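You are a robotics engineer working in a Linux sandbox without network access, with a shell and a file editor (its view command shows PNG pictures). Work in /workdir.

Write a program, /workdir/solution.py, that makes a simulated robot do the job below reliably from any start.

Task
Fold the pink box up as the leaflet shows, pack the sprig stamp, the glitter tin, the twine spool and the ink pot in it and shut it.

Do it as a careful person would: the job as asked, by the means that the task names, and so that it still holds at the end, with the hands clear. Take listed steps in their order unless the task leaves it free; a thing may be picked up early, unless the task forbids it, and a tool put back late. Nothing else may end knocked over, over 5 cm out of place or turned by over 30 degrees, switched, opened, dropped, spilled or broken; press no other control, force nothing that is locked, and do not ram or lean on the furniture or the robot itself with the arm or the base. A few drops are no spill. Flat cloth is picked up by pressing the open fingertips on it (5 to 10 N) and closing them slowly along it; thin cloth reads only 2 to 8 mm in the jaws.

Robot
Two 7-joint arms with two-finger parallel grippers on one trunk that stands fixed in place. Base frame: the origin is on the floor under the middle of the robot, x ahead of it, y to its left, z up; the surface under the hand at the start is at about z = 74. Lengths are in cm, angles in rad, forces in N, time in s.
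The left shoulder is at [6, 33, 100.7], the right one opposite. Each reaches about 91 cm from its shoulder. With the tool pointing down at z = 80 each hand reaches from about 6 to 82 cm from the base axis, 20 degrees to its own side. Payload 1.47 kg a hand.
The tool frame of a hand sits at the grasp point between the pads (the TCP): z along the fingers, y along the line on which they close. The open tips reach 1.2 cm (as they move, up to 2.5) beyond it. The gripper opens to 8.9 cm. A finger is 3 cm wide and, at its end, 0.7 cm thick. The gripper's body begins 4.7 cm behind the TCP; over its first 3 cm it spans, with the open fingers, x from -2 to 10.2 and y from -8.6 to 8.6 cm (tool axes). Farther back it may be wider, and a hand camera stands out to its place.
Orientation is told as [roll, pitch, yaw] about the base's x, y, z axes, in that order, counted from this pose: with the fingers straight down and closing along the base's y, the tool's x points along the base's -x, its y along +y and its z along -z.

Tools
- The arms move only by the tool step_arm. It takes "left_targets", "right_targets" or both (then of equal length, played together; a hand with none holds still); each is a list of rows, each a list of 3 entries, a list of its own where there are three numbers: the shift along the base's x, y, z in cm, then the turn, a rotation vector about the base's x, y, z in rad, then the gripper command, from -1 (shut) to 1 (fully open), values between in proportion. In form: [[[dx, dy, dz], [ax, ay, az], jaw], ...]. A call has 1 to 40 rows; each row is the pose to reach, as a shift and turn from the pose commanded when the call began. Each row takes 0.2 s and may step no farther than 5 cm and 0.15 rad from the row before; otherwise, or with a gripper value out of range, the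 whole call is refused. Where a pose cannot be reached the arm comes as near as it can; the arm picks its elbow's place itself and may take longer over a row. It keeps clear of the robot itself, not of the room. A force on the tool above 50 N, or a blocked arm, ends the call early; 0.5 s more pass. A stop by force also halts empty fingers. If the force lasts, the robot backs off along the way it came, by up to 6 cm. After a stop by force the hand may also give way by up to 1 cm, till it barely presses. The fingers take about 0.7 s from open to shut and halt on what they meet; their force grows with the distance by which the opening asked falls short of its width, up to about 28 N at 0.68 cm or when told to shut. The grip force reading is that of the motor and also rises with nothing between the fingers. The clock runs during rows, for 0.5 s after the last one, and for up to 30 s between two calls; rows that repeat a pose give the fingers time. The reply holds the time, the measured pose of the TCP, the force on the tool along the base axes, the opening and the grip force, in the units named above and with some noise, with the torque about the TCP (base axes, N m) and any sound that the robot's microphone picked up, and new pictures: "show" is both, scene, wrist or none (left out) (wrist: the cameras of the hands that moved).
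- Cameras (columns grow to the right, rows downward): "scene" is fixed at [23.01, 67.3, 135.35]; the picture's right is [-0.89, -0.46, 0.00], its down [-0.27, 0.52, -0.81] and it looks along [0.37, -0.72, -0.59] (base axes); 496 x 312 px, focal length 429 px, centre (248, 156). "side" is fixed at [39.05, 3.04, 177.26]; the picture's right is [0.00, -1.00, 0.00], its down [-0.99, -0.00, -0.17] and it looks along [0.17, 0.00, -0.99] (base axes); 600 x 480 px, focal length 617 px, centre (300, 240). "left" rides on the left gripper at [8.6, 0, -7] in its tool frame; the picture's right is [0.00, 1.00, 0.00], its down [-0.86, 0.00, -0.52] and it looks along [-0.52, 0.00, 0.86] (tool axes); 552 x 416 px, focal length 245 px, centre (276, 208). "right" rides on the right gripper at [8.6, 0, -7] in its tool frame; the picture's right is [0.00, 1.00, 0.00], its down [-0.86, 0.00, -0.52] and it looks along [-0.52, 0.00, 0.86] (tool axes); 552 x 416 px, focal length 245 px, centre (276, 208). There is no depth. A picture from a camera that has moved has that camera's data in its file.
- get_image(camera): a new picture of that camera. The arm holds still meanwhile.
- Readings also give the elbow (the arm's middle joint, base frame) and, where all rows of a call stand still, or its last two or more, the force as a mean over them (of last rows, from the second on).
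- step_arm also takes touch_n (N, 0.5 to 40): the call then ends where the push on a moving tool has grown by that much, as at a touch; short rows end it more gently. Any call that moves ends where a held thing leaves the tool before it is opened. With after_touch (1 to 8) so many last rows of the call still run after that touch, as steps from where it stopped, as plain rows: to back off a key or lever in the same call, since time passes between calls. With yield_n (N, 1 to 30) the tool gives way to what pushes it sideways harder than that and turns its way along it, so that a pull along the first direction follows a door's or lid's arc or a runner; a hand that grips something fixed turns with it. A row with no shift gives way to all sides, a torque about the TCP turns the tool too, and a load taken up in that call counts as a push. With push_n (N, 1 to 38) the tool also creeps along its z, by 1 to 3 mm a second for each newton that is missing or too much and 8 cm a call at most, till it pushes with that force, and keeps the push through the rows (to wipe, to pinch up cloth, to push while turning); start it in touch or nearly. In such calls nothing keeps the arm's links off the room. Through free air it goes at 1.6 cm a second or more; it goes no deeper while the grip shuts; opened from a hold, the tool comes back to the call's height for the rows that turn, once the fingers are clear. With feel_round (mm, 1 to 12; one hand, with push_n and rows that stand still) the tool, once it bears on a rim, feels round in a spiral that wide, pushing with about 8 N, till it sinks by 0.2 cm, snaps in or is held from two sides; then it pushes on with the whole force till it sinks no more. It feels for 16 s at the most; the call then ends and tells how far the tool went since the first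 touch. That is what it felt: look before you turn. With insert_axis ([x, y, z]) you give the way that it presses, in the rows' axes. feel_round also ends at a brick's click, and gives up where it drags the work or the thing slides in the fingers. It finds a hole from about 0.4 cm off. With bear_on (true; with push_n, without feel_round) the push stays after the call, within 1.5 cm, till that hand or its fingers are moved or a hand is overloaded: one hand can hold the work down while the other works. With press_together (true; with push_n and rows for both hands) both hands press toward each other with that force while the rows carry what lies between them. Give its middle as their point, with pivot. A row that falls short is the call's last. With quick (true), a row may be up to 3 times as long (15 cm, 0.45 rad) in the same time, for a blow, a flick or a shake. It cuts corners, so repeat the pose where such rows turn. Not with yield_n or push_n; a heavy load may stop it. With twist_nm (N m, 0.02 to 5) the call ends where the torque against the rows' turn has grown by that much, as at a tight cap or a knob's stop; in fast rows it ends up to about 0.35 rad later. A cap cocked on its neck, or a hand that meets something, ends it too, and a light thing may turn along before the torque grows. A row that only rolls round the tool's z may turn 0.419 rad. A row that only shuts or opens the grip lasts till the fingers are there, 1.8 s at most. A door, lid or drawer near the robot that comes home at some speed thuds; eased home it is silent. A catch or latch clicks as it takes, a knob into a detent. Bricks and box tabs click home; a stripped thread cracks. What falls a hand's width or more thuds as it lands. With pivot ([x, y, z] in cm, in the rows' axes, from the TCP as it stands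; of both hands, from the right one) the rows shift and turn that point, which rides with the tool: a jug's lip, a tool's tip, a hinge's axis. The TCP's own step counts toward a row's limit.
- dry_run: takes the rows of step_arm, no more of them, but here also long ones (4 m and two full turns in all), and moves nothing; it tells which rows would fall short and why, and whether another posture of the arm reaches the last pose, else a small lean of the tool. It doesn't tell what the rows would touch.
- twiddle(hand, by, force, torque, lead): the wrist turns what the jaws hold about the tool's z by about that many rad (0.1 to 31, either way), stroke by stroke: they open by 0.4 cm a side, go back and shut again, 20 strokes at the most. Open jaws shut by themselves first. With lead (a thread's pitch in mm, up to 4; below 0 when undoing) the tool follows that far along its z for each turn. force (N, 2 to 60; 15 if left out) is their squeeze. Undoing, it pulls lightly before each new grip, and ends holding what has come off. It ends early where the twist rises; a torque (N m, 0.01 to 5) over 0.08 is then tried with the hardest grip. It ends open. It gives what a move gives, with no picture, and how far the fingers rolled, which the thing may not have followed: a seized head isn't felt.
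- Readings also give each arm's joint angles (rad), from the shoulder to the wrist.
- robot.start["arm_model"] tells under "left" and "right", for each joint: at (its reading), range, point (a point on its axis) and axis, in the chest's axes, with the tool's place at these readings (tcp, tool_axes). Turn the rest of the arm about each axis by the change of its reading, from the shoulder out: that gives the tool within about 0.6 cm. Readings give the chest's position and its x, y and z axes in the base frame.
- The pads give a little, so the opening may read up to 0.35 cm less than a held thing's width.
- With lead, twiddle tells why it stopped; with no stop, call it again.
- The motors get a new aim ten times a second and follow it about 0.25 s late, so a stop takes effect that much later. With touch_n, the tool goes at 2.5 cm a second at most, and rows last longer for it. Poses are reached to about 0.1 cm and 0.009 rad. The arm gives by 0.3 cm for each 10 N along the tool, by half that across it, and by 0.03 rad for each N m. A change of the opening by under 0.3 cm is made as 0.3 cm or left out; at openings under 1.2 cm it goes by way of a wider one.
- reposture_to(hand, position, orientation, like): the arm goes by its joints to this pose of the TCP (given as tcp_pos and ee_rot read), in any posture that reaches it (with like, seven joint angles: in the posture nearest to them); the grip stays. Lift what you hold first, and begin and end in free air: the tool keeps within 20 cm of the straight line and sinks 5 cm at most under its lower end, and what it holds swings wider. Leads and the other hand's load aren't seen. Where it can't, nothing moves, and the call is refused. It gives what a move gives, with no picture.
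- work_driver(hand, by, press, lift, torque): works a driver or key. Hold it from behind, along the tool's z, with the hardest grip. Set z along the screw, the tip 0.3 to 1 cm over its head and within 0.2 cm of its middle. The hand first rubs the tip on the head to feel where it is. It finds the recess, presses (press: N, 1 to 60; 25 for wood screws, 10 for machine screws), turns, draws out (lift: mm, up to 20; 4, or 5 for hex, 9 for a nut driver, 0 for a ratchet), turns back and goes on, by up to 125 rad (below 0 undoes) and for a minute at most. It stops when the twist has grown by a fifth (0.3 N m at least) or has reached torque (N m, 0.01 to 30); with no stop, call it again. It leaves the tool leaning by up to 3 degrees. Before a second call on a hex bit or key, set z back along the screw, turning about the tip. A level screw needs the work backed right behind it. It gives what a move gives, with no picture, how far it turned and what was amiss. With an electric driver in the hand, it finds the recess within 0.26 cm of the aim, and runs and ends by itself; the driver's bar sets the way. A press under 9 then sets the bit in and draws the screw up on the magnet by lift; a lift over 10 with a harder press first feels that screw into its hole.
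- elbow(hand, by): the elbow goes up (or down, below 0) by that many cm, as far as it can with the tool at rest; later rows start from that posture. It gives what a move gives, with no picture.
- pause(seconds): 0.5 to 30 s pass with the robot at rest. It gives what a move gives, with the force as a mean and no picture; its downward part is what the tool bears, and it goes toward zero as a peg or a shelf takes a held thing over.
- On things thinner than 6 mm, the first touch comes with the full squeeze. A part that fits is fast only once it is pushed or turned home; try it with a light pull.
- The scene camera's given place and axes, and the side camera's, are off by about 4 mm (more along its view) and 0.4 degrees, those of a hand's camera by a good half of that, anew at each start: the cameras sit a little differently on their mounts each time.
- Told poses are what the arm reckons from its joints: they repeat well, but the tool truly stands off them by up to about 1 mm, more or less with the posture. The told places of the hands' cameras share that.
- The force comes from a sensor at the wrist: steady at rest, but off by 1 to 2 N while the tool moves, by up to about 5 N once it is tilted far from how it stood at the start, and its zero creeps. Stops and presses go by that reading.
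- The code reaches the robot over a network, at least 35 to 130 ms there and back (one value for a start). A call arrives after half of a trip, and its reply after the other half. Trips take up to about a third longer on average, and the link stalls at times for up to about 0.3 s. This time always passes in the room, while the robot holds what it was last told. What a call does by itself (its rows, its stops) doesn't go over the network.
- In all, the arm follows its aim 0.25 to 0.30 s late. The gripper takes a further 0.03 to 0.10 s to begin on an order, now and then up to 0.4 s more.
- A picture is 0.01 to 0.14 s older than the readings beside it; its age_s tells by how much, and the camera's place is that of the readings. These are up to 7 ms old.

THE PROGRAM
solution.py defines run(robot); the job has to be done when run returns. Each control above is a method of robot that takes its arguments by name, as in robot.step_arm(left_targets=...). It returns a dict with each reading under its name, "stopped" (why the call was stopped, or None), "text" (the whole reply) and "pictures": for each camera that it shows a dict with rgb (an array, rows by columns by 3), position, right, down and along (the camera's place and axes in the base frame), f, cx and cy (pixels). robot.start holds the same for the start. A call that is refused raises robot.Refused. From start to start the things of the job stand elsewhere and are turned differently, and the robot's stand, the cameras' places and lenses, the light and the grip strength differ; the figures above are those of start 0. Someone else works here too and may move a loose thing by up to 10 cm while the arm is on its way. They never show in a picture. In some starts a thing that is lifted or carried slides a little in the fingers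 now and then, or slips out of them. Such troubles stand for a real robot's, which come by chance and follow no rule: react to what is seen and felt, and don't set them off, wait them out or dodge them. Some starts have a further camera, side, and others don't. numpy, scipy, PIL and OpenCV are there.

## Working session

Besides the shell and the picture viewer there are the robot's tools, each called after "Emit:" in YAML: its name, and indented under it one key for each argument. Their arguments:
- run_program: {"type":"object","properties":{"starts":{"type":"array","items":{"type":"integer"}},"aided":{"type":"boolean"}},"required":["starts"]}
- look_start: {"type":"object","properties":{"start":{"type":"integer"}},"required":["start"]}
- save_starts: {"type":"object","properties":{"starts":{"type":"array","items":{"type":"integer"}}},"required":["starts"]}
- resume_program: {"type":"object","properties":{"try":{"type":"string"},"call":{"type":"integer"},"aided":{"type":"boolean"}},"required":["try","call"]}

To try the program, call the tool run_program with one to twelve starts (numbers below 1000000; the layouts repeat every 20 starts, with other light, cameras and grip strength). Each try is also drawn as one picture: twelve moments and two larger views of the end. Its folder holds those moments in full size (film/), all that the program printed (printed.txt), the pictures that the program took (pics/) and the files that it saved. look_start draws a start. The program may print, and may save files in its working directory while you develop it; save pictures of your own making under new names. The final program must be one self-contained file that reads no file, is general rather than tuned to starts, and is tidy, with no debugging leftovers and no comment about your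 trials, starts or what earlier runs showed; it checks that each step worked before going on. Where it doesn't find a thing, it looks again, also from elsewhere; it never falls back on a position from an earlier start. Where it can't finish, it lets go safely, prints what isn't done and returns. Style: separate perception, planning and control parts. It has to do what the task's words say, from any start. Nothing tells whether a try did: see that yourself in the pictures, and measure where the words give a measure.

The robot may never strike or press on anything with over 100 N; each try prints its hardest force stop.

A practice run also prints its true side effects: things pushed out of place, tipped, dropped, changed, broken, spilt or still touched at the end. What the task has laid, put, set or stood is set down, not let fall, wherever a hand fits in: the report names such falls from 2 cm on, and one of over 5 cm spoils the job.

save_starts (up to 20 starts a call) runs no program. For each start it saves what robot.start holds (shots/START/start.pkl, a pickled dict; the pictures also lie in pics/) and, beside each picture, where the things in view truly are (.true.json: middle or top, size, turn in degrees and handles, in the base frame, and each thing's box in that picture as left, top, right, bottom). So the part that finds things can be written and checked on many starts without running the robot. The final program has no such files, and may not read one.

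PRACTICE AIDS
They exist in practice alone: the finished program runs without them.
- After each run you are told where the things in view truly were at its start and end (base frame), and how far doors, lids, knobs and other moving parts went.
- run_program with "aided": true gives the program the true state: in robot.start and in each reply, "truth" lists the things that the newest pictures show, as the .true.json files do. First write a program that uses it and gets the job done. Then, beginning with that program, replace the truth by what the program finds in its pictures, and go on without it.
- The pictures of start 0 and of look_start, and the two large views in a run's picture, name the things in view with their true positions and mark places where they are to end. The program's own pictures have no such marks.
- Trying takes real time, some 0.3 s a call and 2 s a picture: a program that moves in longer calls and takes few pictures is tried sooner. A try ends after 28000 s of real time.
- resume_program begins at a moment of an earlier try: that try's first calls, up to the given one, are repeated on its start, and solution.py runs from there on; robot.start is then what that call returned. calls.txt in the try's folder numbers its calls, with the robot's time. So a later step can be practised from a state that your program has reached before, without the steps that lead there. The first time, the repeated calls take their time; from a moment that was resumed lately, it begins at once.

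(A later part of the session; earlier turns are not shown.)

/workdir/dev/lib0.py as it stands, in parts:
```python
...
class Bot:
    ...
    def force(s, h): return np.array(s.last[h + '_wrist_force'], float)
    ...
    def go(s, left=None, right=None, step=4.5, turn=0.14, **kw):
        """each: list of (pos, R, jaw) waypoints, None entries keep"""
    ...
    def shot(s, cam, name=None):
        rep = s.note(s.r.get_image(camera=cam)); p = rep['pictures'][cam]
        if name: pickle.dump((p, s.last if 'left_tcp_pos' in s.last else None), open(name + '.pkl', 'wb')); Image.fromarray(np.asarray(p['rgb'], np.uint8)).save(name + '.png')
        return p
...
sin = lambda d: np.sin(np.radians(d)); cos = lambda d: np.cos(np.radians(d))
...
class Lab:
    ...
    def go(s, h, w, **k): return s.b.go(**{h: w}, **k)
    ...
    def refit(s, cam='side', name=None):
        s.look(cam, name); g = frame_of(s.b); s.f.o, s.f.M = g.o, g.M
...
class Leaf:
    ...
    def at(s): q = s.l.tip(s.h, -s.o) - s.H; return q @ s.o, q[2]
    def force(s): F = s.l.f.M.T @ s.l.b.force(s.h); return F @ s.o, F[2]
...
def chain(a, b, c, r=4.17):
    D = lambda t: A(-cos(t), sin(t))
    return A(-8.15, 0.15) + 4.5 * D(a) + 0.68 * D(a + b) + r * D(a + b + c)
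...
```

```bash
cd /workdir; cat > dev/e14.py <<'E'
def run(robot):
    l = Lab(robot); b, f, F, L, go = l.b, l.f, l.F, l.L, l.go
    for lean, w, off, ot, curl in ((0, 0.0, 0.7, 0.4, 0.5), (2.2, 8.89, 0, 0.4, 0.5), (8, 0.0, 0.7, 0.5, 0.8)):
        l.refit(F)
        s = Leaf(l, F, (0, -8.15), (0, -1), 9.5, X, w)
        P = lambda d, z, fo=0, fz=0, ln=lean: s.P(d + off, z, fo, fz, ln)
        l0 = min(lean, 2.2) if w else 0
        go(F, [P(10.2, z, ln=l0) for z in (4, 4, 4, 4, 2, 1, 0.5, 0.2)] + [P(10.2, 0, 0, 4, l0)] * 3); z = s.at()[1]; r = 9.5 - ot
        go(F, [P(d, z, 0, 2.5, l0) for d in (9.8, 9.55, (9.5 + r) / 2, r, r, r)])
        for th in (0, 4, 8, 12, 16, 20, 25, 32, 40):
            k = r - curl * (th / 40) ** 2
            go(F, [P(k * cos(th), z + k * sin(th), ln=min(lean, l0 + th / 2))] * 3); b.shot(F)
            an = [b.truth['pink box ' + n]['now'] for n in ('front wall', 'wall top', 'inner wall')]; e = chain(*an, 4.3); q = s.at()
            print(th, an, 'pen %.2f up %.2f' % (-8.15 - q[0] + off - e[0], e[1] - q[1]), np.round(f.M.T @ b.force(F), 1), b.truth['pink box front wall']['pivot'][1])
            if th > 5 and an[0] < 1.2: break
        go(F, [P(10.5, 6), P(10.5, 3), P(8.5, 3), P(8.5, 1), P(8.5, 0.5), P(8.5, 0.2, ln=l0), P(8.5, 0.2, ln=l0), P(8.5, 3)] if an[0] < 1.2 else [P(10.5, 6), P(10.5, 9), P(7.5, 9), P(8.5, 3), P(8.5, 1), P(8.5, 0.5), P(8.5, 0.2, ln=l0), P(8.5, 0.2, ln=l0), P(8.5, 3)])
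E
cat dev/lib0.py dev/e14.py > solution.py
```

```text
(no output)
```

Emit:
resume_program:
  try: "022_start1"
  call: 93
  aided: true

```text
start 1: the program ran to its end; ended at 280 s after 64 calls; force stops 0; side effects: kit box left back ear is still touched; kit box right back ear is still touched; picture: runs/030_start1/film.png
truly, at the start (base frame, cm): pink box middle [50.2, 6.5, 74.1], turned 174.0 degrees; sprig stamp middle [46.7, -33.4, 75.1], turned 28.0 degrees; pink box inside top [50.2, 6.4, 74.3], turned 174.0 degrees; glitter tin middle [70.8, 35.1, 75.0], turned -50.0 degrees; twine spool middle [65.7, -11.8, 75.0], turned -30.0 degrees; ink pot middle [83.6, 27.0, 75.0], turned -155.0 degrees; pink box left lid wing middle [57.9, -15.0, 74.1], turned to 0.0 degrees (shut 90.0, open 0.0); pink box lid flap middle [47.1, -23.1, 74.1], turned to 0.0 degrees (shut 90.0, open 0.0); pink box lid middle [48.1, -13.7, 74.1], turned to 0.0 degrees (shut 90.0, open 0.0); pink box right front ear middle [40.5, 18.3, 74.1], turned to -0.0 degrees (shut 90.0, open 0.0); pink box inner wall middle [51.9, 22.0, 74.1], turned to 0.0 degrees (shut 90.0, open 0.0); pink box left back ear middle [60.0, -4.9, 74.1], turned to 0.0 degrees (shut 90.0, open 0.0); pink box wall top middle [51.6, 19.5, 74.1], turned to -0.0 degrees (shut 90.0, open 0.0); pink box front wall middle [51.3, 16.9, 74.1], turned to -0.0 degrees (shut 90.0, open 0.0); pink box back wall middle [49.1, -3.8, 74.1], turned to -0.0 degrees (shut 90.0, open 0.0); pink box right lid wing middle [38.2, -12.9, 74.1], turned to 0.0 degrees (shut 90.0, open 0.0)
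truly, at the end (base frame, cm): pink box middle [50.4, 5.6, 74.1], turned 174.0 degrees; sprig stamp middle [46.7, -33.4, 75.1], turned 28.0 degrees; pink box inside top [50.4, 5.4, 74.3], turned 174.0 degrees; glitter tin middle [70.8, 35.1, 75.0], turned -50.0 degrees; twine spool middle [65.7, -11.8, 75.0], turned -30.0 degrees; ink pot middle [83.6, 27.0, 75.0], turned -155.0 degrees; pink box inner wall middle [52.0, 21.0, 75.1], turned to -1.4 degrees (shut 90.0, open 0.0); pink box back wall middle [49.3, -4.8, 74.1], turned to 0.1 degrees (shut 90.0, open 0.0); pink box right back ear middle [43.6, -1.3, 76.3], turned to 94.7 degrees (shut 90.0, open 0.0); pink box wall top middle [51.7, 18.5, 74.7], turned to 6.0 degrees (shut 90.0, open 0.0); pink box left back ear middle [55.6, -2.7, 76.3], turned to 92.8 degrees (shut 90.0, open 0.0); pink box front wall middle [51.4, 16.0, 74.4], turned to 5.8 degrees (shut 90.0, open 0.0); pink box right side middle [41.8, 6.5, 76.4], turned to 92.1 degrees (shut 90.0, open 0.0); pink box right front ear middle [45.5, 13.9, 76.3], turned to 92.3 degrees (shut 90.0, open 0.0); pink box left side middle [58.9, 4.7, 76.4], turned to 92.0 degrees (shut 90.0, open 0.0); pink box left front ear middle [56.9, 12.8, 76.3], turned to 90.7 degrees (shut 90.0, open 0.0)
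truly, parts that move: pink box left lid wing turns from 90 (shut) to 0 (open) degrees: 0 at the start, 0 to 0 on the way, 0 at the end; pink box lid flap turns from 90 (shut) to 0 (open) degrees: 0 at the start, 0 to 0 on the way, 0 at the end; pink box lid turns from 90 (shut) to 0 (open) degrees: 0 at the start, 0 to 0 on the way, -0 at the end; pink box right front ear turns from 90 (shut) to 0 (open) degrees: -0 at the start, -0 to 92.4 on the way, 92.3 at the end; pink box inner wall turns from 90 (shut) to 0 (open) degrees: 0 at the start, -1.5 to 14.5 on the way, -1.4 at the end; pink box left back ear turns from 90 (shut) to 0 (open) degrees: 0 at the start, 0 to 92.8 on the way, 92.8 at the end; pink box wall top turns from 90 (shut) to 0 (open) degrees: -0 at the start, -0.2 to 25.7 on the way, 6 at the end; pink box front wall turns from 90 (shut) to 0 (open) degrees: -0 at the start, -0 to 25.5 on the way, 5.8 at the end
    Rback_ear=91 Lback_ear=90 Rside=92 Lside=92 Rfront_ear=92 | box [-0.  -0.   0.1] 174.0 0
0 [0.0, 0.0, 0.0] pen 0.08 up 0.11 [ 0.9 -4.1  0.7] 14.2
4 [2.5, 1.1, 0.9] pen 0.11 up 0.12 [ 1.1 -3.4 -0.2] 14.2
8 [5.0, 3.1, 2.6] pen 0.14 up 0.14 [ 1.2 -4.1 -0.2] 14.2
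12 [6.9, 4.5, 3.9] pen 0.15 up 0.11 [ 0.3 -3.8 -0.2] 14.2
16 [9.2, 6.2, 5.4] pen 0.17 up 0.15 [ 0.9 -4.3  0. ] 14.2
20 [11.2, 7.8, 6.8] pen 0.20 up 0.07 [ 1. -4.  0.] 14.1
25 [13.2, 10.2, 9.1] pen 0.23 up 0.09 [ 0.1 -4.9  0.3] 14.1
32 [0.2, -0.2, -0.0] pen 1.98 up -4.53 [ 0.2 -0.5  0.2] 14.1
    Rback_ear=92 Lback_ear=90 Rside=92 Rfront_ear=92 Lfront_ear=91 Lside=92 | box [0.2 0.1 0.1] 175.0 0
0 [0.0, -0.1, 0.1] pen 0.03 up 0.10 [ 0.2 -5.5  1.5] 14.1
4 [2.6, 1.2, 0.9] pen 0.04 up 0.11 [ 1.  -4.4  0. ] 14.1
8 [4.9, 2.9, 2.5] pen 0.08 up 0.09 [ 0.9 -3.9  0. ] 14.1
12 [6.7, 4.7, 4.1] pen 0.07 up 0.12 [ 0.8 -5.1  0.2] 14.1
16 [9.2, 6.2, 5.4] pen 0.10 up 0.09 [ 0.8 -4.7 -0.2] 14.1
20 [11.0, 8.3, 7.4] pen 0.12 up 0.13 [ 0.8 -5.3  0.3] 14.1
25 [13.6, 10.3, 9.1] pen 0.14 up 0.11 [ 0.6 -5.2  0.4] 14.0
32 [17.9, 13.0, 11.6] pen 0.19 up 0.08 [ 0.5 -5.8  1. ] 14.0
40 [20.5, 20.4, 14.5] pen 0.20 up 0.07 [-0.  -6.7  2.5] 14.0
    wall_top=4 front_wall=4 inner_wall=-2 Rback_ear=92 Lback_ear=91 Rfront_ear=92 Lfront_ear=91 Rside=92 Lside=92 | box [0.1 0.1 0.1] 174.0 0
0 [3.7, 3.7, -1.4] pen -0.48 up 0.94 [  1.4 -11.9   1.3] 13.9
4 [5.2, 6.8, 1.0] pen -0.45 up 0.98 [  1.1 -10.2   1.7] 13.8
8 [7.9, 9.0, 3.0] pen -0.41 up 1.03 [ 0.9 -8.2  1.6] 13.8
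12 [9.8, 11.1, 4.8] pen -0.38 up 1.07 [ 0.8 -7.6  1.7] 13.8
16 [13.1, 12.4, 5.9] pen -0.33 up 1.09 [ 0.8 -6.5  1.7] 13.8
20 [15.5, 13.9, 7.1] pen -0.35 up 1.12 [ 2.4 -5.7  1.2] 13.8
25 [17.8, 16.4, 9.3] pen -0.37 up 1.11 [ 0.8 -5.8  1.4] 13.8
32 [21.7, 19.9, 12.2] pen -0.39 up 1.09 [ 1.  -6.   1.6] 13.8
40 [25.5, 25.7, 13.6] pen -0.38 up 1.08 [ 0.4 -6.2  2.6] 13.8
```

```bash
cd /workdir; ls; ls dev runs | head -100
```

```text
dev
pics
runs
shots
solution.py
start0
v
dev:
e1.py
e10.py
e11.py
e12.py
e13.py
e14.py
e2.py
e3.py
e4.py
e5.py
e6.py
e7.py
e8.py
e9.py
fitc.py
geo.py
kin.py
lib0.py
mont.py

runs:
002_start1
003_start1
004_start1
005_start1
006_start1
007_start1
008_start1
009_start1
010_start1
011_start1
012_start1
013_start1
014_start1
015_start1
016_start1
017_start1
018_start1
019_start1
020_start1
021_start1
022_start1
023_start1
024_start1
025_start1
026_start1
027_start1
028_start1
029_start1
030_start1
```

```bash
cd /workdir; cat dev/lib0.py
```

```text
import numpy as np, json, pickle
from scipy.spatial.transform import Rotation as Rot
from PIL import Image
np.set_printoptions(precision=2, suppress=True, linewidth=160)
R0 = np.diag([-1.0, 1.0, -1.0])
def rot_of(rpy): return Rot.from_euler('xyz', rpy).as_matrix() @ R0
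def rpy_of(R): return Rot.from_matrix(R @ R0).as_euler('xyz')
def rv(v): return Rot.from_rotvec(v).as_matrix()
def A(*a): return np.array(a, float)
def jaw_of(w): return float(np.clip(w / 8.9 * 2 - 1, -1, 1))
def fk(m, q):
    R = np.eye(3); t = np.zeros(3); P = []; Z = []
    for p, a, q0, qi in zip(m['point'], m['axis'], m['at'], q):
        p = R @ p + t; a = R @ a; a /= np.linalg.norm(a); P.append(p); Z.append(a)
        r = rv(a * (qi - q0)); R = r @ R; t = r @ (t - p) + p
    tcp = R @ m['tcp'] + t; P = np.array(P); Z = np.array(Z)
    return tcp + [0, 0, 100.7], R @ np.array(m['tool_axes']).T, np.vstack([np.cross(Z, tcp - P).T, Z.T])
class Bot:
    def give(s, h):
        J = fk(s.model[h], s.last[h + '_joint angles'])[2][:3, :4]
        return J @ np.diag(0.01 / A(1250, 1200, 750, 810)) @ J.T + 0.025 * np.eye(3)
    def __init__(s, robot):
        s.model = robot.start.get('arm_model') or pickle.load(open('/workdir/shots/1/start.pkl', 'rb'))['arm_model']
        s.r = robot; s.last = robot.start; s.cmd = {}; s.n = 0; s.truth = {}
        for h in ('left', 'right'):
            s.cmd[h] = [s.pos(h), s.rot(h), jaw_of(s.last[h + '_opening'] + 0.02)]
            if s.last[h + '_opening'] < 0.2: s.cmd[h][2] = -1.0
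        s.note(s.last)
    def note(s, rep):
        if 'left_tcp_pos' in rep: s.last = rep
        for t in rep.get('truth', []) or []: s.truth[t['name']] = t
        return rep
    def pos(s, h): return np.array(s.last[h + '_tcp_pos'], float)
    def rot(s, h): return rot_of(s.last[h + '_ee_rot'])
    def force(s, h): return np.array(s.last[h + '_wrist_force'], float)
    def sync(s, h): s.cmd[h][:2] = [s.pos(h), s.rot(h)]
    def go(s, left=None, right=None, step=4.5, turn=0.14, **kw):
        """each: list of (pos, R, jaw) waypoints, None entries keep"""
        W = {h: w for h, w in (('left', left), ('right', right)) if w is not None}
        W = {h: ([w] if isinstance(w, tuple) else w) for h, w in W.items()}
        n = max(len(w) for w in W.values())
        cur = {h: list(s.cmd[h]) for h in W}; rows = {h: [] for h in W}
        for i in range(n):
            nxt = {}; k = 1
            for h, w in W.items():
                t = w[min(i, len(w) - 1)]
                nxt[h] = [c if v is None else v for v, c in zip(t, cur[h])]
                k = max(k, int(np.ceil(np.linalg.norm(nxt[h][0] - cur[h][0]) / step - 1e-6)), int(np.ceil(Rot.from_matrix(nxt[h][1] @ cur[h][1].T).magnitude() / turn - 1e-6)))
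            for h in W:
                v = Rot.from_matrix(nxt[h][1] @ cur[h][1].T).as_rotvec()
                for j in range(1, k + 1):
                    rows[h].append([cur[h][0] + (nxt[h][0] - cur[h][0]) * j / k, rv(v * j / k) @ cur[h][1], nxt[h][2]])
            cur = nxt
        N = len(next(iter(rows.values())))
        for a in range(0, N, 40):
            args = dict(kw)
            if a + 40 < N: args.pop('show', None)
            for h in W:
                p0, r0, _ = s.cmd[h]
                args[h + '_targets'] = [[(p - p0).tolist(), Rot.from_matrix(r @ r0.T).as_rotvec().tolist(), float(j)] for p, r, j in rows[h][a:a + 40]]
            rep = s.note(s.r.step_arm(**args))
            for h in W:
                s.cmd[h] = list(rows[h][a:a + 40][-1])
                if not rep['stopped']:
                    with open('log.jsonl', 'a') as fh: fh.write(json.dumps(dict(h=h, cp=s.cmd[h][0].tolist(), cr=s.cmd[h][1].tolist(), p=s.pos(h).tolist(), r=s.rot(h).tolist(), f=rep[h + '_wrist_force'], m=rep[h + '_moment'], q=rep[h + '_joint angles'], w=rep[h + '_opening'], jaw=s.cmd[h][2])) + '\n')
                if rep['stopped'] or 'push_n' in kw or np.linalg.norm(s.pos(h) - s.cmd[h][0]) > 1.5: 
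                    if not rep['stopped'] and 'push_n' not in kw: print('  short', h, s.pos(h), s.cmd[h][0], extra(rep))
                    s.sync(h)
            if rep['stopped']:
                
                if 'as much as was asked' not in rep['stopped']: print('  stopped:', rep['stopped'][:200])
                break
        return rep
    def shot(s, cam, name=None):
        rep = s.note(s.r.get_image(camera=cam)); p = rep['pictures'][cam]
        if name: pickle.dump((p, s.last if 'left_tcp_pos' in s.last else None), open(name + '.pkl', 'wb')); Image.fromarray(np.asarray(p['rgb'], np.uint8)).save(name + '.png')
        return p
    def angles(s):
        return ' '.join(f"{n[9:].replace('right ','R').replace('left ','L').replace(' ','_')}={t['now']:.0f}" for n, t in s.truth.items() if 'now' in t and n.startswith('pink box') and abs(t['now']) > 0.6)
    def box(s):
        t = s.truth['pink box']; return np.array(t['centre']), np.radians(t['yaw'])
def extra(rep):
    keys = ('time_s', 'left_', 'right_', 'chest', 'truth', 'left joints allow', 'right joints allow')
    return ' | '.join(l for l in rep['text'].split('\n') if not l.startswith(keys) and 'as much as was asked' not in l)[:300]
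def reach(w): return 1.2 + np.sqrt(5.5 ** 2 - (w / 2 - 0.9) ** 2) - 4.204
def unit(v): v = np.array(v, float); return v / np.linalg.norm(v)
sin = lambda d: np.sin(np.radians(d)); cos = lambda d: np.cos(np.radians(d))
class Frame:
    def __init__(s, c, yaw):
        s.o = A(c[0], c[1], 74.0); ev = A(-np.sin(yaw), np.cos(yaw), 0); eu = A(ev[1], -ev[0], 0)
        if eu[0] < 0: eu = -eu
        s.M = np.stack([eu, ev, A(0, 0, 1)], 1)
        s.F, s.L = ('left', 'right') if ev[1] < 0 else ('right', 'left')
    def p(s, q): return s.o + s.M @ np.array(q, float)
    def inv(s, p): return s.M.T @ (p - s.o)
    def R(s, z, x):
        z = unit(s.M @ np.array(z, float)); x = s.M @ np.array(x, float); x = unit(x - z * (x @ z))
        return np.stack([x, np.cross(z, x), z], 1)
    def pose(s, tip, z, x, w=0.0, n=None):
        """tip: middle between the finger tips, or (with n) the pad edge of the finger whose pad faces n"""
        R = s.R(z, x); p = s.p(tip) - R[:, 2] * reach(w)
        if n is not None: p = p + R[:, 1] * np.sign(R[:, 1] @ (s.M @ np.array(n, float))) * w / 2
        return (p, R, jaw_of(w))
PIV = {'back wall': (0, 8.17), 'front wall': (0, -8.15), 'right side': (8.65, 0), 'left side': (-8.65, 0)}
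FLAT = {'lid': (0, 12.67), 'lid flap': (0, 27.97), 'left lid wing': (-8.2, 20.35), 'right lid wing': (8.2, 20.35), 'wall top': (0, -12.64), 'inner wall': (0, -13.33),
        'left back ear': (-10.98, 7.82), 'right back ear': (10.98, 7.82), 'left front ear': (-10.98, -7.82), 'right front ear': (10.98, -7.82)}
def frame_of(b):
    c, yaw = b.box(); P, Q = [(0, 0)], [c[:2]]
    for n, q in {**PIV, **FLAT}.items():
        t = b.truth.get('pink box ' + n)
        if t and t['pivot'][2] < 74.25: P.append(q); Q.append(t['pivot'][:2])
    P, Q = np.array(P, float), np.array(Q, float)
    if len(P) >= 3:
        a, d = P - P.mean(0), Q - Q.mean(0); y = np.arctan2((a[:, 0] * d[:, 1] - a[:, 1] * d[:, 0]).sum(), (a * d).sum())
        yaw = yaw + np.clip((y - yaw + np.pi) % (2 * np.pi) - np.pi, -0.009, 0.009)
        c = Q.mean(0) - np.array([[np.cos(yaw), -np.sin(yaw)], [np.sin(yaw), np.cos(yaw)]]) @ P.mean(0)
    return Frame(c, yaw)

X = (-1, 0, 0); DN = (0, 0, -1)
class Lab:
    def __init__(s, robot, fr=None):
        s.b = Bot(robot); s.f = fr or frame_of(s.b); s.F, s.L = s.f.F, s.f.L; s.r = robot
    def go(s, h, w, **k): return s.b.go(**{h: w}, **k)
    def tip(s, h, n=None):
        w = s.b.last[h + '_opening']; R = s.b.rot(h); p = s.b.pos(h) + R[:, 2] * reach(w)
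        if n is not None: p = p - R[:, 1] * np.sign(R[:, 1] @ (s.f.M @ np.array(n, float))) * w / 2
        return s.f.inv(p)
    def st(s, t, h, n=None):
        o = s.L if h == s.F else s.F
        print(t, 'tip', s.tip(h, n), 'f', np.round(s.f.M.T @ s.b.force(h), 1), 'other', np.round(s.f.M.T @ s.b.force(o), 1), extra(s.b.last))
    def wait(s, t=0.5): s.b.note(s.r.pause(seconds=t))
    def look(s, cam='side', name=None):
        s.b.truth = {k: v for k, v in s.b.truth.items() if 'now' not in v}
        s.b.shot(cam, name); print('   ', s.b.angles(), '| box', np.round(s.f.inv(np.array(s.b.truth['pink box']['centre'])), 1), s.b.truth['pink box']['yaw'], s.b.truth['pink box']['tilt'])
    def refit(s, cam='side', name=None):
        s.look(cam, name); g = frame_of(s.b); s.f.o, s.f.M = g.o, g.M
    def shift(s, h, d, n=2, **k): return s.go(h, [(s.b.cmd[h][0] + s.f.M @ np.array(d, float), None, None)] * n, **k)
    def hold(s, h, u, v, z, x=X, w=0.0, press=0.3):
        s.go(h, [s.f.pose((u, v, 7), z, x, w), s.f.pose((u, v, 1.3), z, x, w)])
        s.go(h, s.f.pose((u, v, -1), z, x, w), touch_n=4, step=0.3); s.shift(h, (0, 0, -press), 3); s.st('hold', h)

def loaded(l, h, pose, F): return (pose[0] - l.b.give(h) @ (l.f.M @ np.array(F, float)), pose[1], pose[2])
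class Flap:
    """hinge point (u, v), outward direction, length; camera side x"""
    def __init__(s, l, h, H, o, L, x, w=8.89, tilt=3.5):
        s.l, s.h, s.L, s.x, s.w = l, h, L, x, w; s.H = A(H[0], H[1], 0); s.o = A(o[0], o[1], 0)
        s.z = -s.o * sin(tilt) - A(0, 0, cos(tilt))
    def P(s, d, z, fo=0, fz=0):
        p = s.l.f.pose(s.H + s.o * d + A(0, 0, z), s.z, s.x, s.w, -s.o)
        return loaded(s.l, s.h, p, s.o * fo + A(0, 0, fz)) if fo or fz else p
    def arc(s, th, r, dz=0, N=0): return s.P(r * cos(th) + 0.15 * sin(th), 0.1 + r * sin(th) - dz, N * cos(th), N * sin(th))
    def path(s, th, h=1.0): return s.arc(th, s.L, min(h, s.L * sin(th))) if th <= 90 else s.arc(th, s.L - h)
    def st(s, t):
        l = s.l; q = l.tip(s.h, -s.o) - s.H; F = l.f.M.T @ l.b.force(s.h); o = l.L if s.h == l.F else l.F
        print(t, f'd {q @ s.o:.2f} z {q[2]:.2f} r {np.hypot(q @ s.o, q[2] - 0.1):.2f} fo {F @ s.o:.1f} fz {F[2]:.1f} hold', np.round(l.f.M.T @ l.b.force(o), 1), extra(l.b.last))
    def fo(s): return (s.l.f.M.T @ s.l.b.force(s.h)) @ s.o
    def come(s, z=9): s.l.go(s.h, [s.P(s.L + 0.9, z), s.P(s.L + 0.9, 1.5), s.P(s.L + 0.9, 0.7), s.P(s.L + 0.9, 0.35)])
    def lift(s, N=6, top=35):
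        go = lambda w, **k: s.l.go(s.h, w, **k)
        go([s.P(s.L + 0.8, 0.15), s.P(s.L + 0.7, 0.05, 0, 1), s.P(s.L + 0.3, 0.05, 1, 1), s.P(s.L, 0.05, 1, 1), s.P(s.L, 0.05, N / 2, 1)] + [s.P(s.L, 0.05, N + 1, 1)] * 3); s.st('edge')
        e = 0
        while s.fo() < N and e < 0.8: e += max(0.1, (N + 1 - s.fo()) * 0.06); go([s.P(s.L - e, 0.05, N + 1, 1)] * 3); s.st('edge')
        go([s.arc(th, s.L - e, 0, N) for th in (1, 3, 6, 10, 15, 20, 25, 30, 35, 40) if th < top] + [s.arc(top, s.L - e, 0, N)] * 2); s.st('lifted')
        return s.fo() > 0.8
    def drop(s, top=35): s.l.go(s.h, [s.P(s.L + 0.7, s.L * sin(top)), s.P(s.L + 0.7, 0.8), s.P(s.L + 0.7, 0.3)])
    def fold(s, T, start=10): s.l.go(s.h, [s.path(th) for th in range(start, T, 10)] + [s.path(T)] * 3); s.st(f'fold {T}')
    def back(s, T, to=40): s.l.go(s.h, [s.path(th) for th in range(T, to - 1, -10)])
def press(l, h, u, v, z, x=X, w=0.0, N=20, top=7, at=0.3):
    zz = at + 0.17 * abs(np.hypot(z[0], z[1]) / np.linalg.norm(z)) / 0.55
    P = lambda k: l.f.pose((u, v, k), z, x, w)
    l.go(h, [P(top), P(zz + 1.5), P(zz + 0.7), P(zz + 0.3)])
    l.go(h, [P(zz + 0.1)] + [loaded(l, h, P(zz), (0, 0, N * k)) for k in (0.1, 0.3, 0.6, 1, 1, 1)]); l.st('hold', h)
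def twist(R, h):
    q = Rot.from_matrix(R @ R0).as_quat(); a = 2 * np.arctan2(q[2], q[3]); sg = 1 if h == 'left' else -1
    return sg * ((sg * a + 0.7) % (2 * np.pi) - 0.7)
def travel(l, h, pose, top=None):
    p0, r0, _ = l.b.cmd[h]; p1, r1, j = pose
    a0, a1 = twist(r0, h), twist(r1, h)
    s0, s1 = (Rot.from_matrix(rv((0, 0, -a)) @ r @ R0).as_rotvec() for a, r in ((a0, r0), (a1, r1)))
    n = int(max(abs(a1 - a0) / 0.5, 1)) + 1
    return l.go(h, [(p0 + (p1 - p0) * t, rv((0, 0, a0 + (a1 - a0) * t)) @ rv(s0 + (s1 - s0) * t) @ R0, j) for t in np.linspace(0, 1, n + 1)[1:]])
def over(l, h, pose, up=14):
    p = l.b.cmd[h][0]; top = 74 + up
    if p[2] < top: l.go(h, (A(p[0], p[1], top), None, None))
    travel(l, h, (A(pose[0][0], pose[0][1], max(top, pose[0][2])), pose[1], pose[2]))
class Leaf:
    def __init__(s, l, h, H, o, L, x, w=8.89):
        s.l, s.h, s.L, s.x, s.w = l, h, L, x, w; s.H = A(H[0], H[1], 0); s.o = A(o[0], o[1], 0); s.z0 = 0.03
    def P(s, d, z, fo=0, fz=0, lean=2.5, w=None):
        p = s.l.f.pose(s.H + s.o * d + A(0, 0, z), -s.o * sin(lean) - A(0, 0, cos(lean)), s.x, s.w if w is None else w, -s.o)
        return loaded(s.l, s.h, p, s.o * fo + A(0, 0, fz)) if fo or fz else p
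    def at(s): q = s.l.tip(s.h, -s.o) - s.H; return q @ s.o, q[2]
    def force(s): F = s.l.f.M.T @ s.l.b.force(s.h); return F @ s.o, F[2]
    def st(s, t):
        l = s.l; o = l.L if s.h == l.F else l.F
        print(t, 'd %.2f z %.2f' % s.at(), 'fo %.1f fz %.1f' % s.force(), 'other', np.round(l.f.M.T @ l.b.force(o), 1), extra(l.b.last))
    def go(s, w): return s.l.go(s.h, w)
    def come(s, gap=0.6): over(s.l, s.h, s.P(s.L + gap, 3)); s.go([s.P(s.L + gap, 2), s.P(s.L + gap, 1.0)])
    def lift(s, top=35, ot=0.4, gap=0.6, curl=0.0):
        s.go([s.P(s.L + gap, 0.5), s.P(s.L + gap, 0.2)] + [s.P(s.L + gap, 0.03, 0, 4)] * 3); z = s.at()[1]; r = s.L - ot
        s.go([s.P(d, z, 0, 2.5) for d in (s.L + 0.3, s.L + 0.05, (s.L + r) / 2, r, r, r)]); s.st('edge')
        k = lambda th: r + (ot - 0.2) * min(1, th / 35) - curl * (th / 40) ** 2
        s.go([s.P(k(th) * cos(th) + 0.1 * sin(th), z + k(th) * sin(th)) for th in [t for t in (1, 3, 8, 14, 20, 27, 35) if t < top] + [top] * 3]); s.st('lifted')
        return s.force()[0] > 0.8
    def path(s, th, h=1.0, lean=2.5):
        if th <= 90: return s.P(s.L * cos(th) + 0.15 * sin(th), max(0.3, 0.1 + s.L * sin(th) - h), lean=lean)
        return s.P((s.L - h) * cos(th) + 0.15 * sin(th), 0.15 + (s.L - h) * sin(th) - 0.15 * cos(th), lean=lean)
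def ear(l, h, su, sv, T=153):
    s = Leaf(l, h, (su * (10.9 if sv < 0 else 11.95), sv * 7.82), (0, sv), 5.68 if sv < 0 else 5.18, X)
    s.come(); l.refit()
    if not s.lift(): raise Exception('no lift')
    s.go([s.P(s.L + 0.6, 3), s.P(s.L + 0.6, 1), s.P(s.L + 0.6, 0.4)])
    ln = lambda th: 2.5 + 17 * min(1, max(0, th - 90) / 50)
    s.go([s.path(th, lean=ln(th)) for th in list(range(10, T, 10)) + [T] * 2]); s.st('fold'); l.wait(12)
    s.go([s.path(th, lean=20) for th in (140, 125, 110, 95)] + [s.P(1.5, 5.5, lean=15), s.P(1.5, 9, lean=10)])
def hold(l, h, u, v, sv, N=20):
    z = (0, -sv * sin(35), -cos(35))
    over(l, h, l.f.pose((u, v, 7), z, X)); press(l, h, u, v, z, N=N)
def release(l, h, up=6):
    p = l.b.pos(h); l.go(h, [(p, None, None)] * 2 + [(p + A(0, 0, 0.5), None, None), (p + A(0, 0, up), None, None)])
def side_pose(l, h, su, th, e=3.2, d=4.35, w=8.89, lean=12, N=0):
    dd = A(su * cos(th), 0, sin(th)); ee = A(-su * sin(th), 0, cos(th))
    tip = A(su * 8.65, -7.82, 0.15) + dd * d + ee * e
    p = l.f.pose(tip, (0, sin(lean), -cos(lean)), (0, 1, 0), w, (-su, 0, 0))
    return loaded(l, h, p, dd * N) if N else p
def both_pose(l, h, su, roll, z=4.5, N=0):
    """finger on side su rests on its back ear; the other is rolled up"""
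    p = l.f.pose((su * 5.15 - su * 0.7 * cos(roll), 7.82, z + 0.7 * sin(roll)), (-su * sin(roll), 0, -cos(roll)), (0, 1, 0), 8.89, (-su, 0, 0))
    return loaded(l, h, p, (0, 0, N)) if N else p
def stm(l, t, h): print(t, 'tip', l.tip(h), 'f', np.round(l.f.M.T @ l.b.force(h), 1), 'm', l.f.M.T @ l.b.last[h + '_moment'], extra(l.b.last))
def side(l, su, N=8):
    F = l.F; E = lambda th, **k: side_pose(l, F, su, th, **k)
    over(l, F, E(0, d=5.1, e=7)); l.go(F, [E(0, d=5.1), E(0, d=4.6)])
    for ths in ((0, 5, 10, 20), (30, 40, 50), (60, 70, 80), (85, 90, 91)):
        l.go(F, [E(th, N=N * min(1, 0.2 + th / 60)) for th in ths + (ths[-1],) * 2]); l.st(f'side {ths[-1]}', F, (-su, 0, 0))
    l.look()
def raise_side(l, su, start=0, e=3.2, N=5):
    F = l.F; E = lambda th, **k: side_pose(l, F, su, th, **{'e': e, **k})
    if start == 0: over(l, F, E(0, d=5.1, e=7)); l.go(F, [E(0, d=5.1), E(0, d=4.6)])
    else: over(l, F, E(start, d=6.5)); l.go(F, [E(start, d=6.0), E(start, d=5.0)])
    l.go(F, [E(th, N=N * min(1, 0.2 + (th - start) / 40), d=4.25) for th in [start, start + 4] + list(range(start + 10, 90, 10)) + [90, 91, 91, 91]]); l.st('side', F, (-su, 0, 0))
def leave_side(l, su, e=3.2):
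    E = lambda th, **k: side_pose(l, l.F, su, th, **{'e': e, **k})
    l.go(l.F, [E(th) for th in (85, 75, 65, 55, 48)] + [E(48, d=5.5), E(60, d=8)])
def chain(a, b, c, r=4.17):
    D = lambda t: A(-cos(t), sin(t))
    return A(-8.15, 0.15) + 4.5 * D(a) + 0.68 * D(a + b) + r * D(a + b + c)
def roll_pose(l, v, z, w=4.3, F=(0, 0), pad=False):
    """the inner finger's outer (or pad side) bottom edge at v, z"""
    p = l.f.pose((0, v - w / 2 - (0 if pad else 0.7), z), DN, X, w)
    return loaded(l, l.F, p, (0, F[0], F[1]))
```

```bash
cd /workdir; for f in e10 e12 e13 e14; do echo "#### $f"; cat dev/$f.py; done
```

```text
#### e10
def run(robot):
    l = Lab(robot); b, f, F, L, go = l.b, l.f, l.F, l.L, l.go
    hold(l, L, 0, 7, 1)
    for su in (-1, 1): ear(l, F, su, -1)
    l.shift(L, (0, 0, 0.8)); go(L, f.pose((0, 22, 12), DN, X, 8.89))
    hold(l, F, 0, -7, -1)
    for su in (-1, 1): ear(l, L, su, 1)
    l.shift(F, (0, 0, 0.8)); go(F, f.pose((0, -18, 12), DN, X, 8.89)); l.look()
#### e12
def run(robot):
    l = Lab(robot); b, f, F, L, go = l.b, l.f, l.F, l.L, l.go
    hold(l, L, 0, 6, 1, N=25); l.refit()
    raise_side(l, 1); l.wait(8); leave_side(l, 1); l.refit()
    raise_side(l, -1); l.look()
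    release(l, L, 8); l.refit()
    over(l, L, both_pose(l, L, -1, 12, 7))
    go(L, [both_pose(l, L, -1, 12, z) for z in (6, 5, 4.4, 4.0, 3.8)] + [both_pose(l, L, -1, 12, 3.6, N) for N in (3, 6, 6, 6)]); stm(l, 'L on', L)
    for z in (3.4, 3.2): go(L, [both_pose(l, L, -1, 12, z, 10)] * 3); stm(l, 'L on', L)
    release(l, F, 6); stm(l, 'F off', L); l.look()
    raise_side(l, 1, 52, 4.7, 3); l.look()
    go(L, [both_pose(l, L, -1, r, 3.2, N) for r, N in ((8, 10), (5, 10), (3, 10), (2, 12), (1, 15), (0, 20), (0, 20), (0, 20))]); stm(l, 'L level', L)
    release(l, F, 6); stm(l, 'F off', L); l.look(); l.look(L, 'L')
    over(l, F, roll_pose(l, -18.3, 4))
#### e13
def run(robot):
    l = Lab(robot); b, f, F, L, go = l.b, l.f, l.F, l.L, l.go
    l.refit(F)
    P = lambda *a, **k: roll_pose(l, *a, **k)
    def st(t):
        q = l.tip(F); w = b.last[F + '_opening']
        print(t, 'v %.2f z %.2f w %.2f' % (q[1] + w / 2 + 0.7, q[2], w), 'f', np.round(f.M.T @ b.force(F), 1), 'grip', b.last[F + '_grasp_force'], 'L', np.round(f.M.T @ b.force(L), 1), extra(b.last))
    go(F, [P(-18.3, z) for z in (2, 1, 0.5, 0.2)] + [P(-18.3, 0, F=(0, 4))] * 3); z = l.tip(F)[2]
    go(F, [P(v, z, F=(0, 2.5)) for v in (-17.95, -17.7, -17.45, -17.25, -17.25, -17.25)]); st('edge')
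    def way(a, bb, c):
        t = a + bb + c
        if t <= 90: e = chain(a, bb, c, 4.3); return P(e[0] + 0.4 * min(1, (90 - t) / 30) - 0.15 * sin(t), z + e[1] - 0.15 - np.clip((t - 40) / 40, 0, 1) * 0.65)
        e = chain(a, bb, c, 3.5); return P(e[0] - 0.15 * sin(t), e[1] - 0.15 * cos(t))
    mode = lambda a: (a, 0.7 * a, 0.62 * a)
    for seg in ([mode(a) for a in (0.5, 1.5, 3, 6, 10, 14)], [mode(a) for a in (18, 22, 26, 30, 35, 40)], [(50, 31, 27), (60, 34, 30), (70, 37, 32)], [(80, 41, 35), (87, 44, 39), (91, 47, 42)]):
        go(F, [way(*s) for s in seg + seg[-1:] * 2]); st(str(np.round(seg[-1]))); l.look(F, 'b%d' % seg[-1][0])
    def down(bb, c):
        t = 91 + bb + c; e = chain(91, bb, c, 2.8); v = e[0] - 0.15 * sin(t)
        return P(v, e[1] - 0.15 * cos(t), w=v + 8.3, pad=True)
    for seg in (((52, 47), (58, 53), (64, 58)), ((70, 63), (76, 69)), ((82, 75), (86, 81)), ((89, 90),)):
        go(F, [down(*s) for s in seg + seg[-1:] * 3]); st(str(seg[-1])); l.look(F, 'c%d' % seg[-1][0])
#### e14
def run(robot):
    l = Lab(robot); b, f, F, L, go = l.b, l.f, l.F, l.L, l.go
    for lean, w, off, ot, curl in ((0, 0.0, 0.7, 0.4, 0.5), (2.2, 8.89, 0, 0.4, 0.5), (8, 0.0, 0.7, 0.5, 0.8)):
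        l.refit(F)
        s = Leaf(l, F, (0, -8.15), (0, -1), 9.5, X, w)
        P = lambda d, z, fo=0, fz=0, ln=lean: s.P(d + off, z, fo, fz, ln)
        l0 = min(lean, 2.2) if w else 0
        go(F, [P(10.2, z, ln=l0) for z in (4, 4, 4, 4, 2, 1, 0.5, 0.2)] + [P(10.2, 0, 0, 4, l0)] * 3); z = s.at()[1]; r = 9.5 - ot
        go(F, [P(d, z, 0, 2.5, l0) for d in (9.8, 9.55, (9.5 + r) / 2, r, r, r)])
        for th in (0, 4, 8, 12, 16, 20, 25, 32, 40):
            k = r - curl * (th / 40) ** 2
            go(F, [P(k * cos(th), z + k * sin(th), ln=min(lean, l0 + th / 2))] * 3); b.shot(F)
            an = [b.truth['pink box ' + n]['now'] for n in ('front wall', 'wall top', 'inner wall')]; e = chain(*an, 4.3); q = s.at()
            print(th, an, 'pen %.2f up %.2f' % (-8.15 - q[0] + off - e[0], e[1] - q[1]), np.round(f.M.T @ b.force(F), 1), b.truth['pink box front wall']['pivot'][1])
            if th > 5 and an[0] < 1.2: break
        go(F, [P(10.5, 6), P(10.5, 3), P(8.5, 3), P(8.5, 1), P(8.5, 0.5), P(8.5, 0.2, ln=l0), P(8.5, 0.2, ln=l0), P(8.5, 3)] if an[0] < 1.2 else [P(10.5, 6), P(10.5, 9), P(7.5, 9), P(8.5, 3), P(8.5, 1), P(8.5, 0.5), P(8.5, 0.2, ln=l0), P(8.5, 0.2, ln=l0), P(8.5, 3)])
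```

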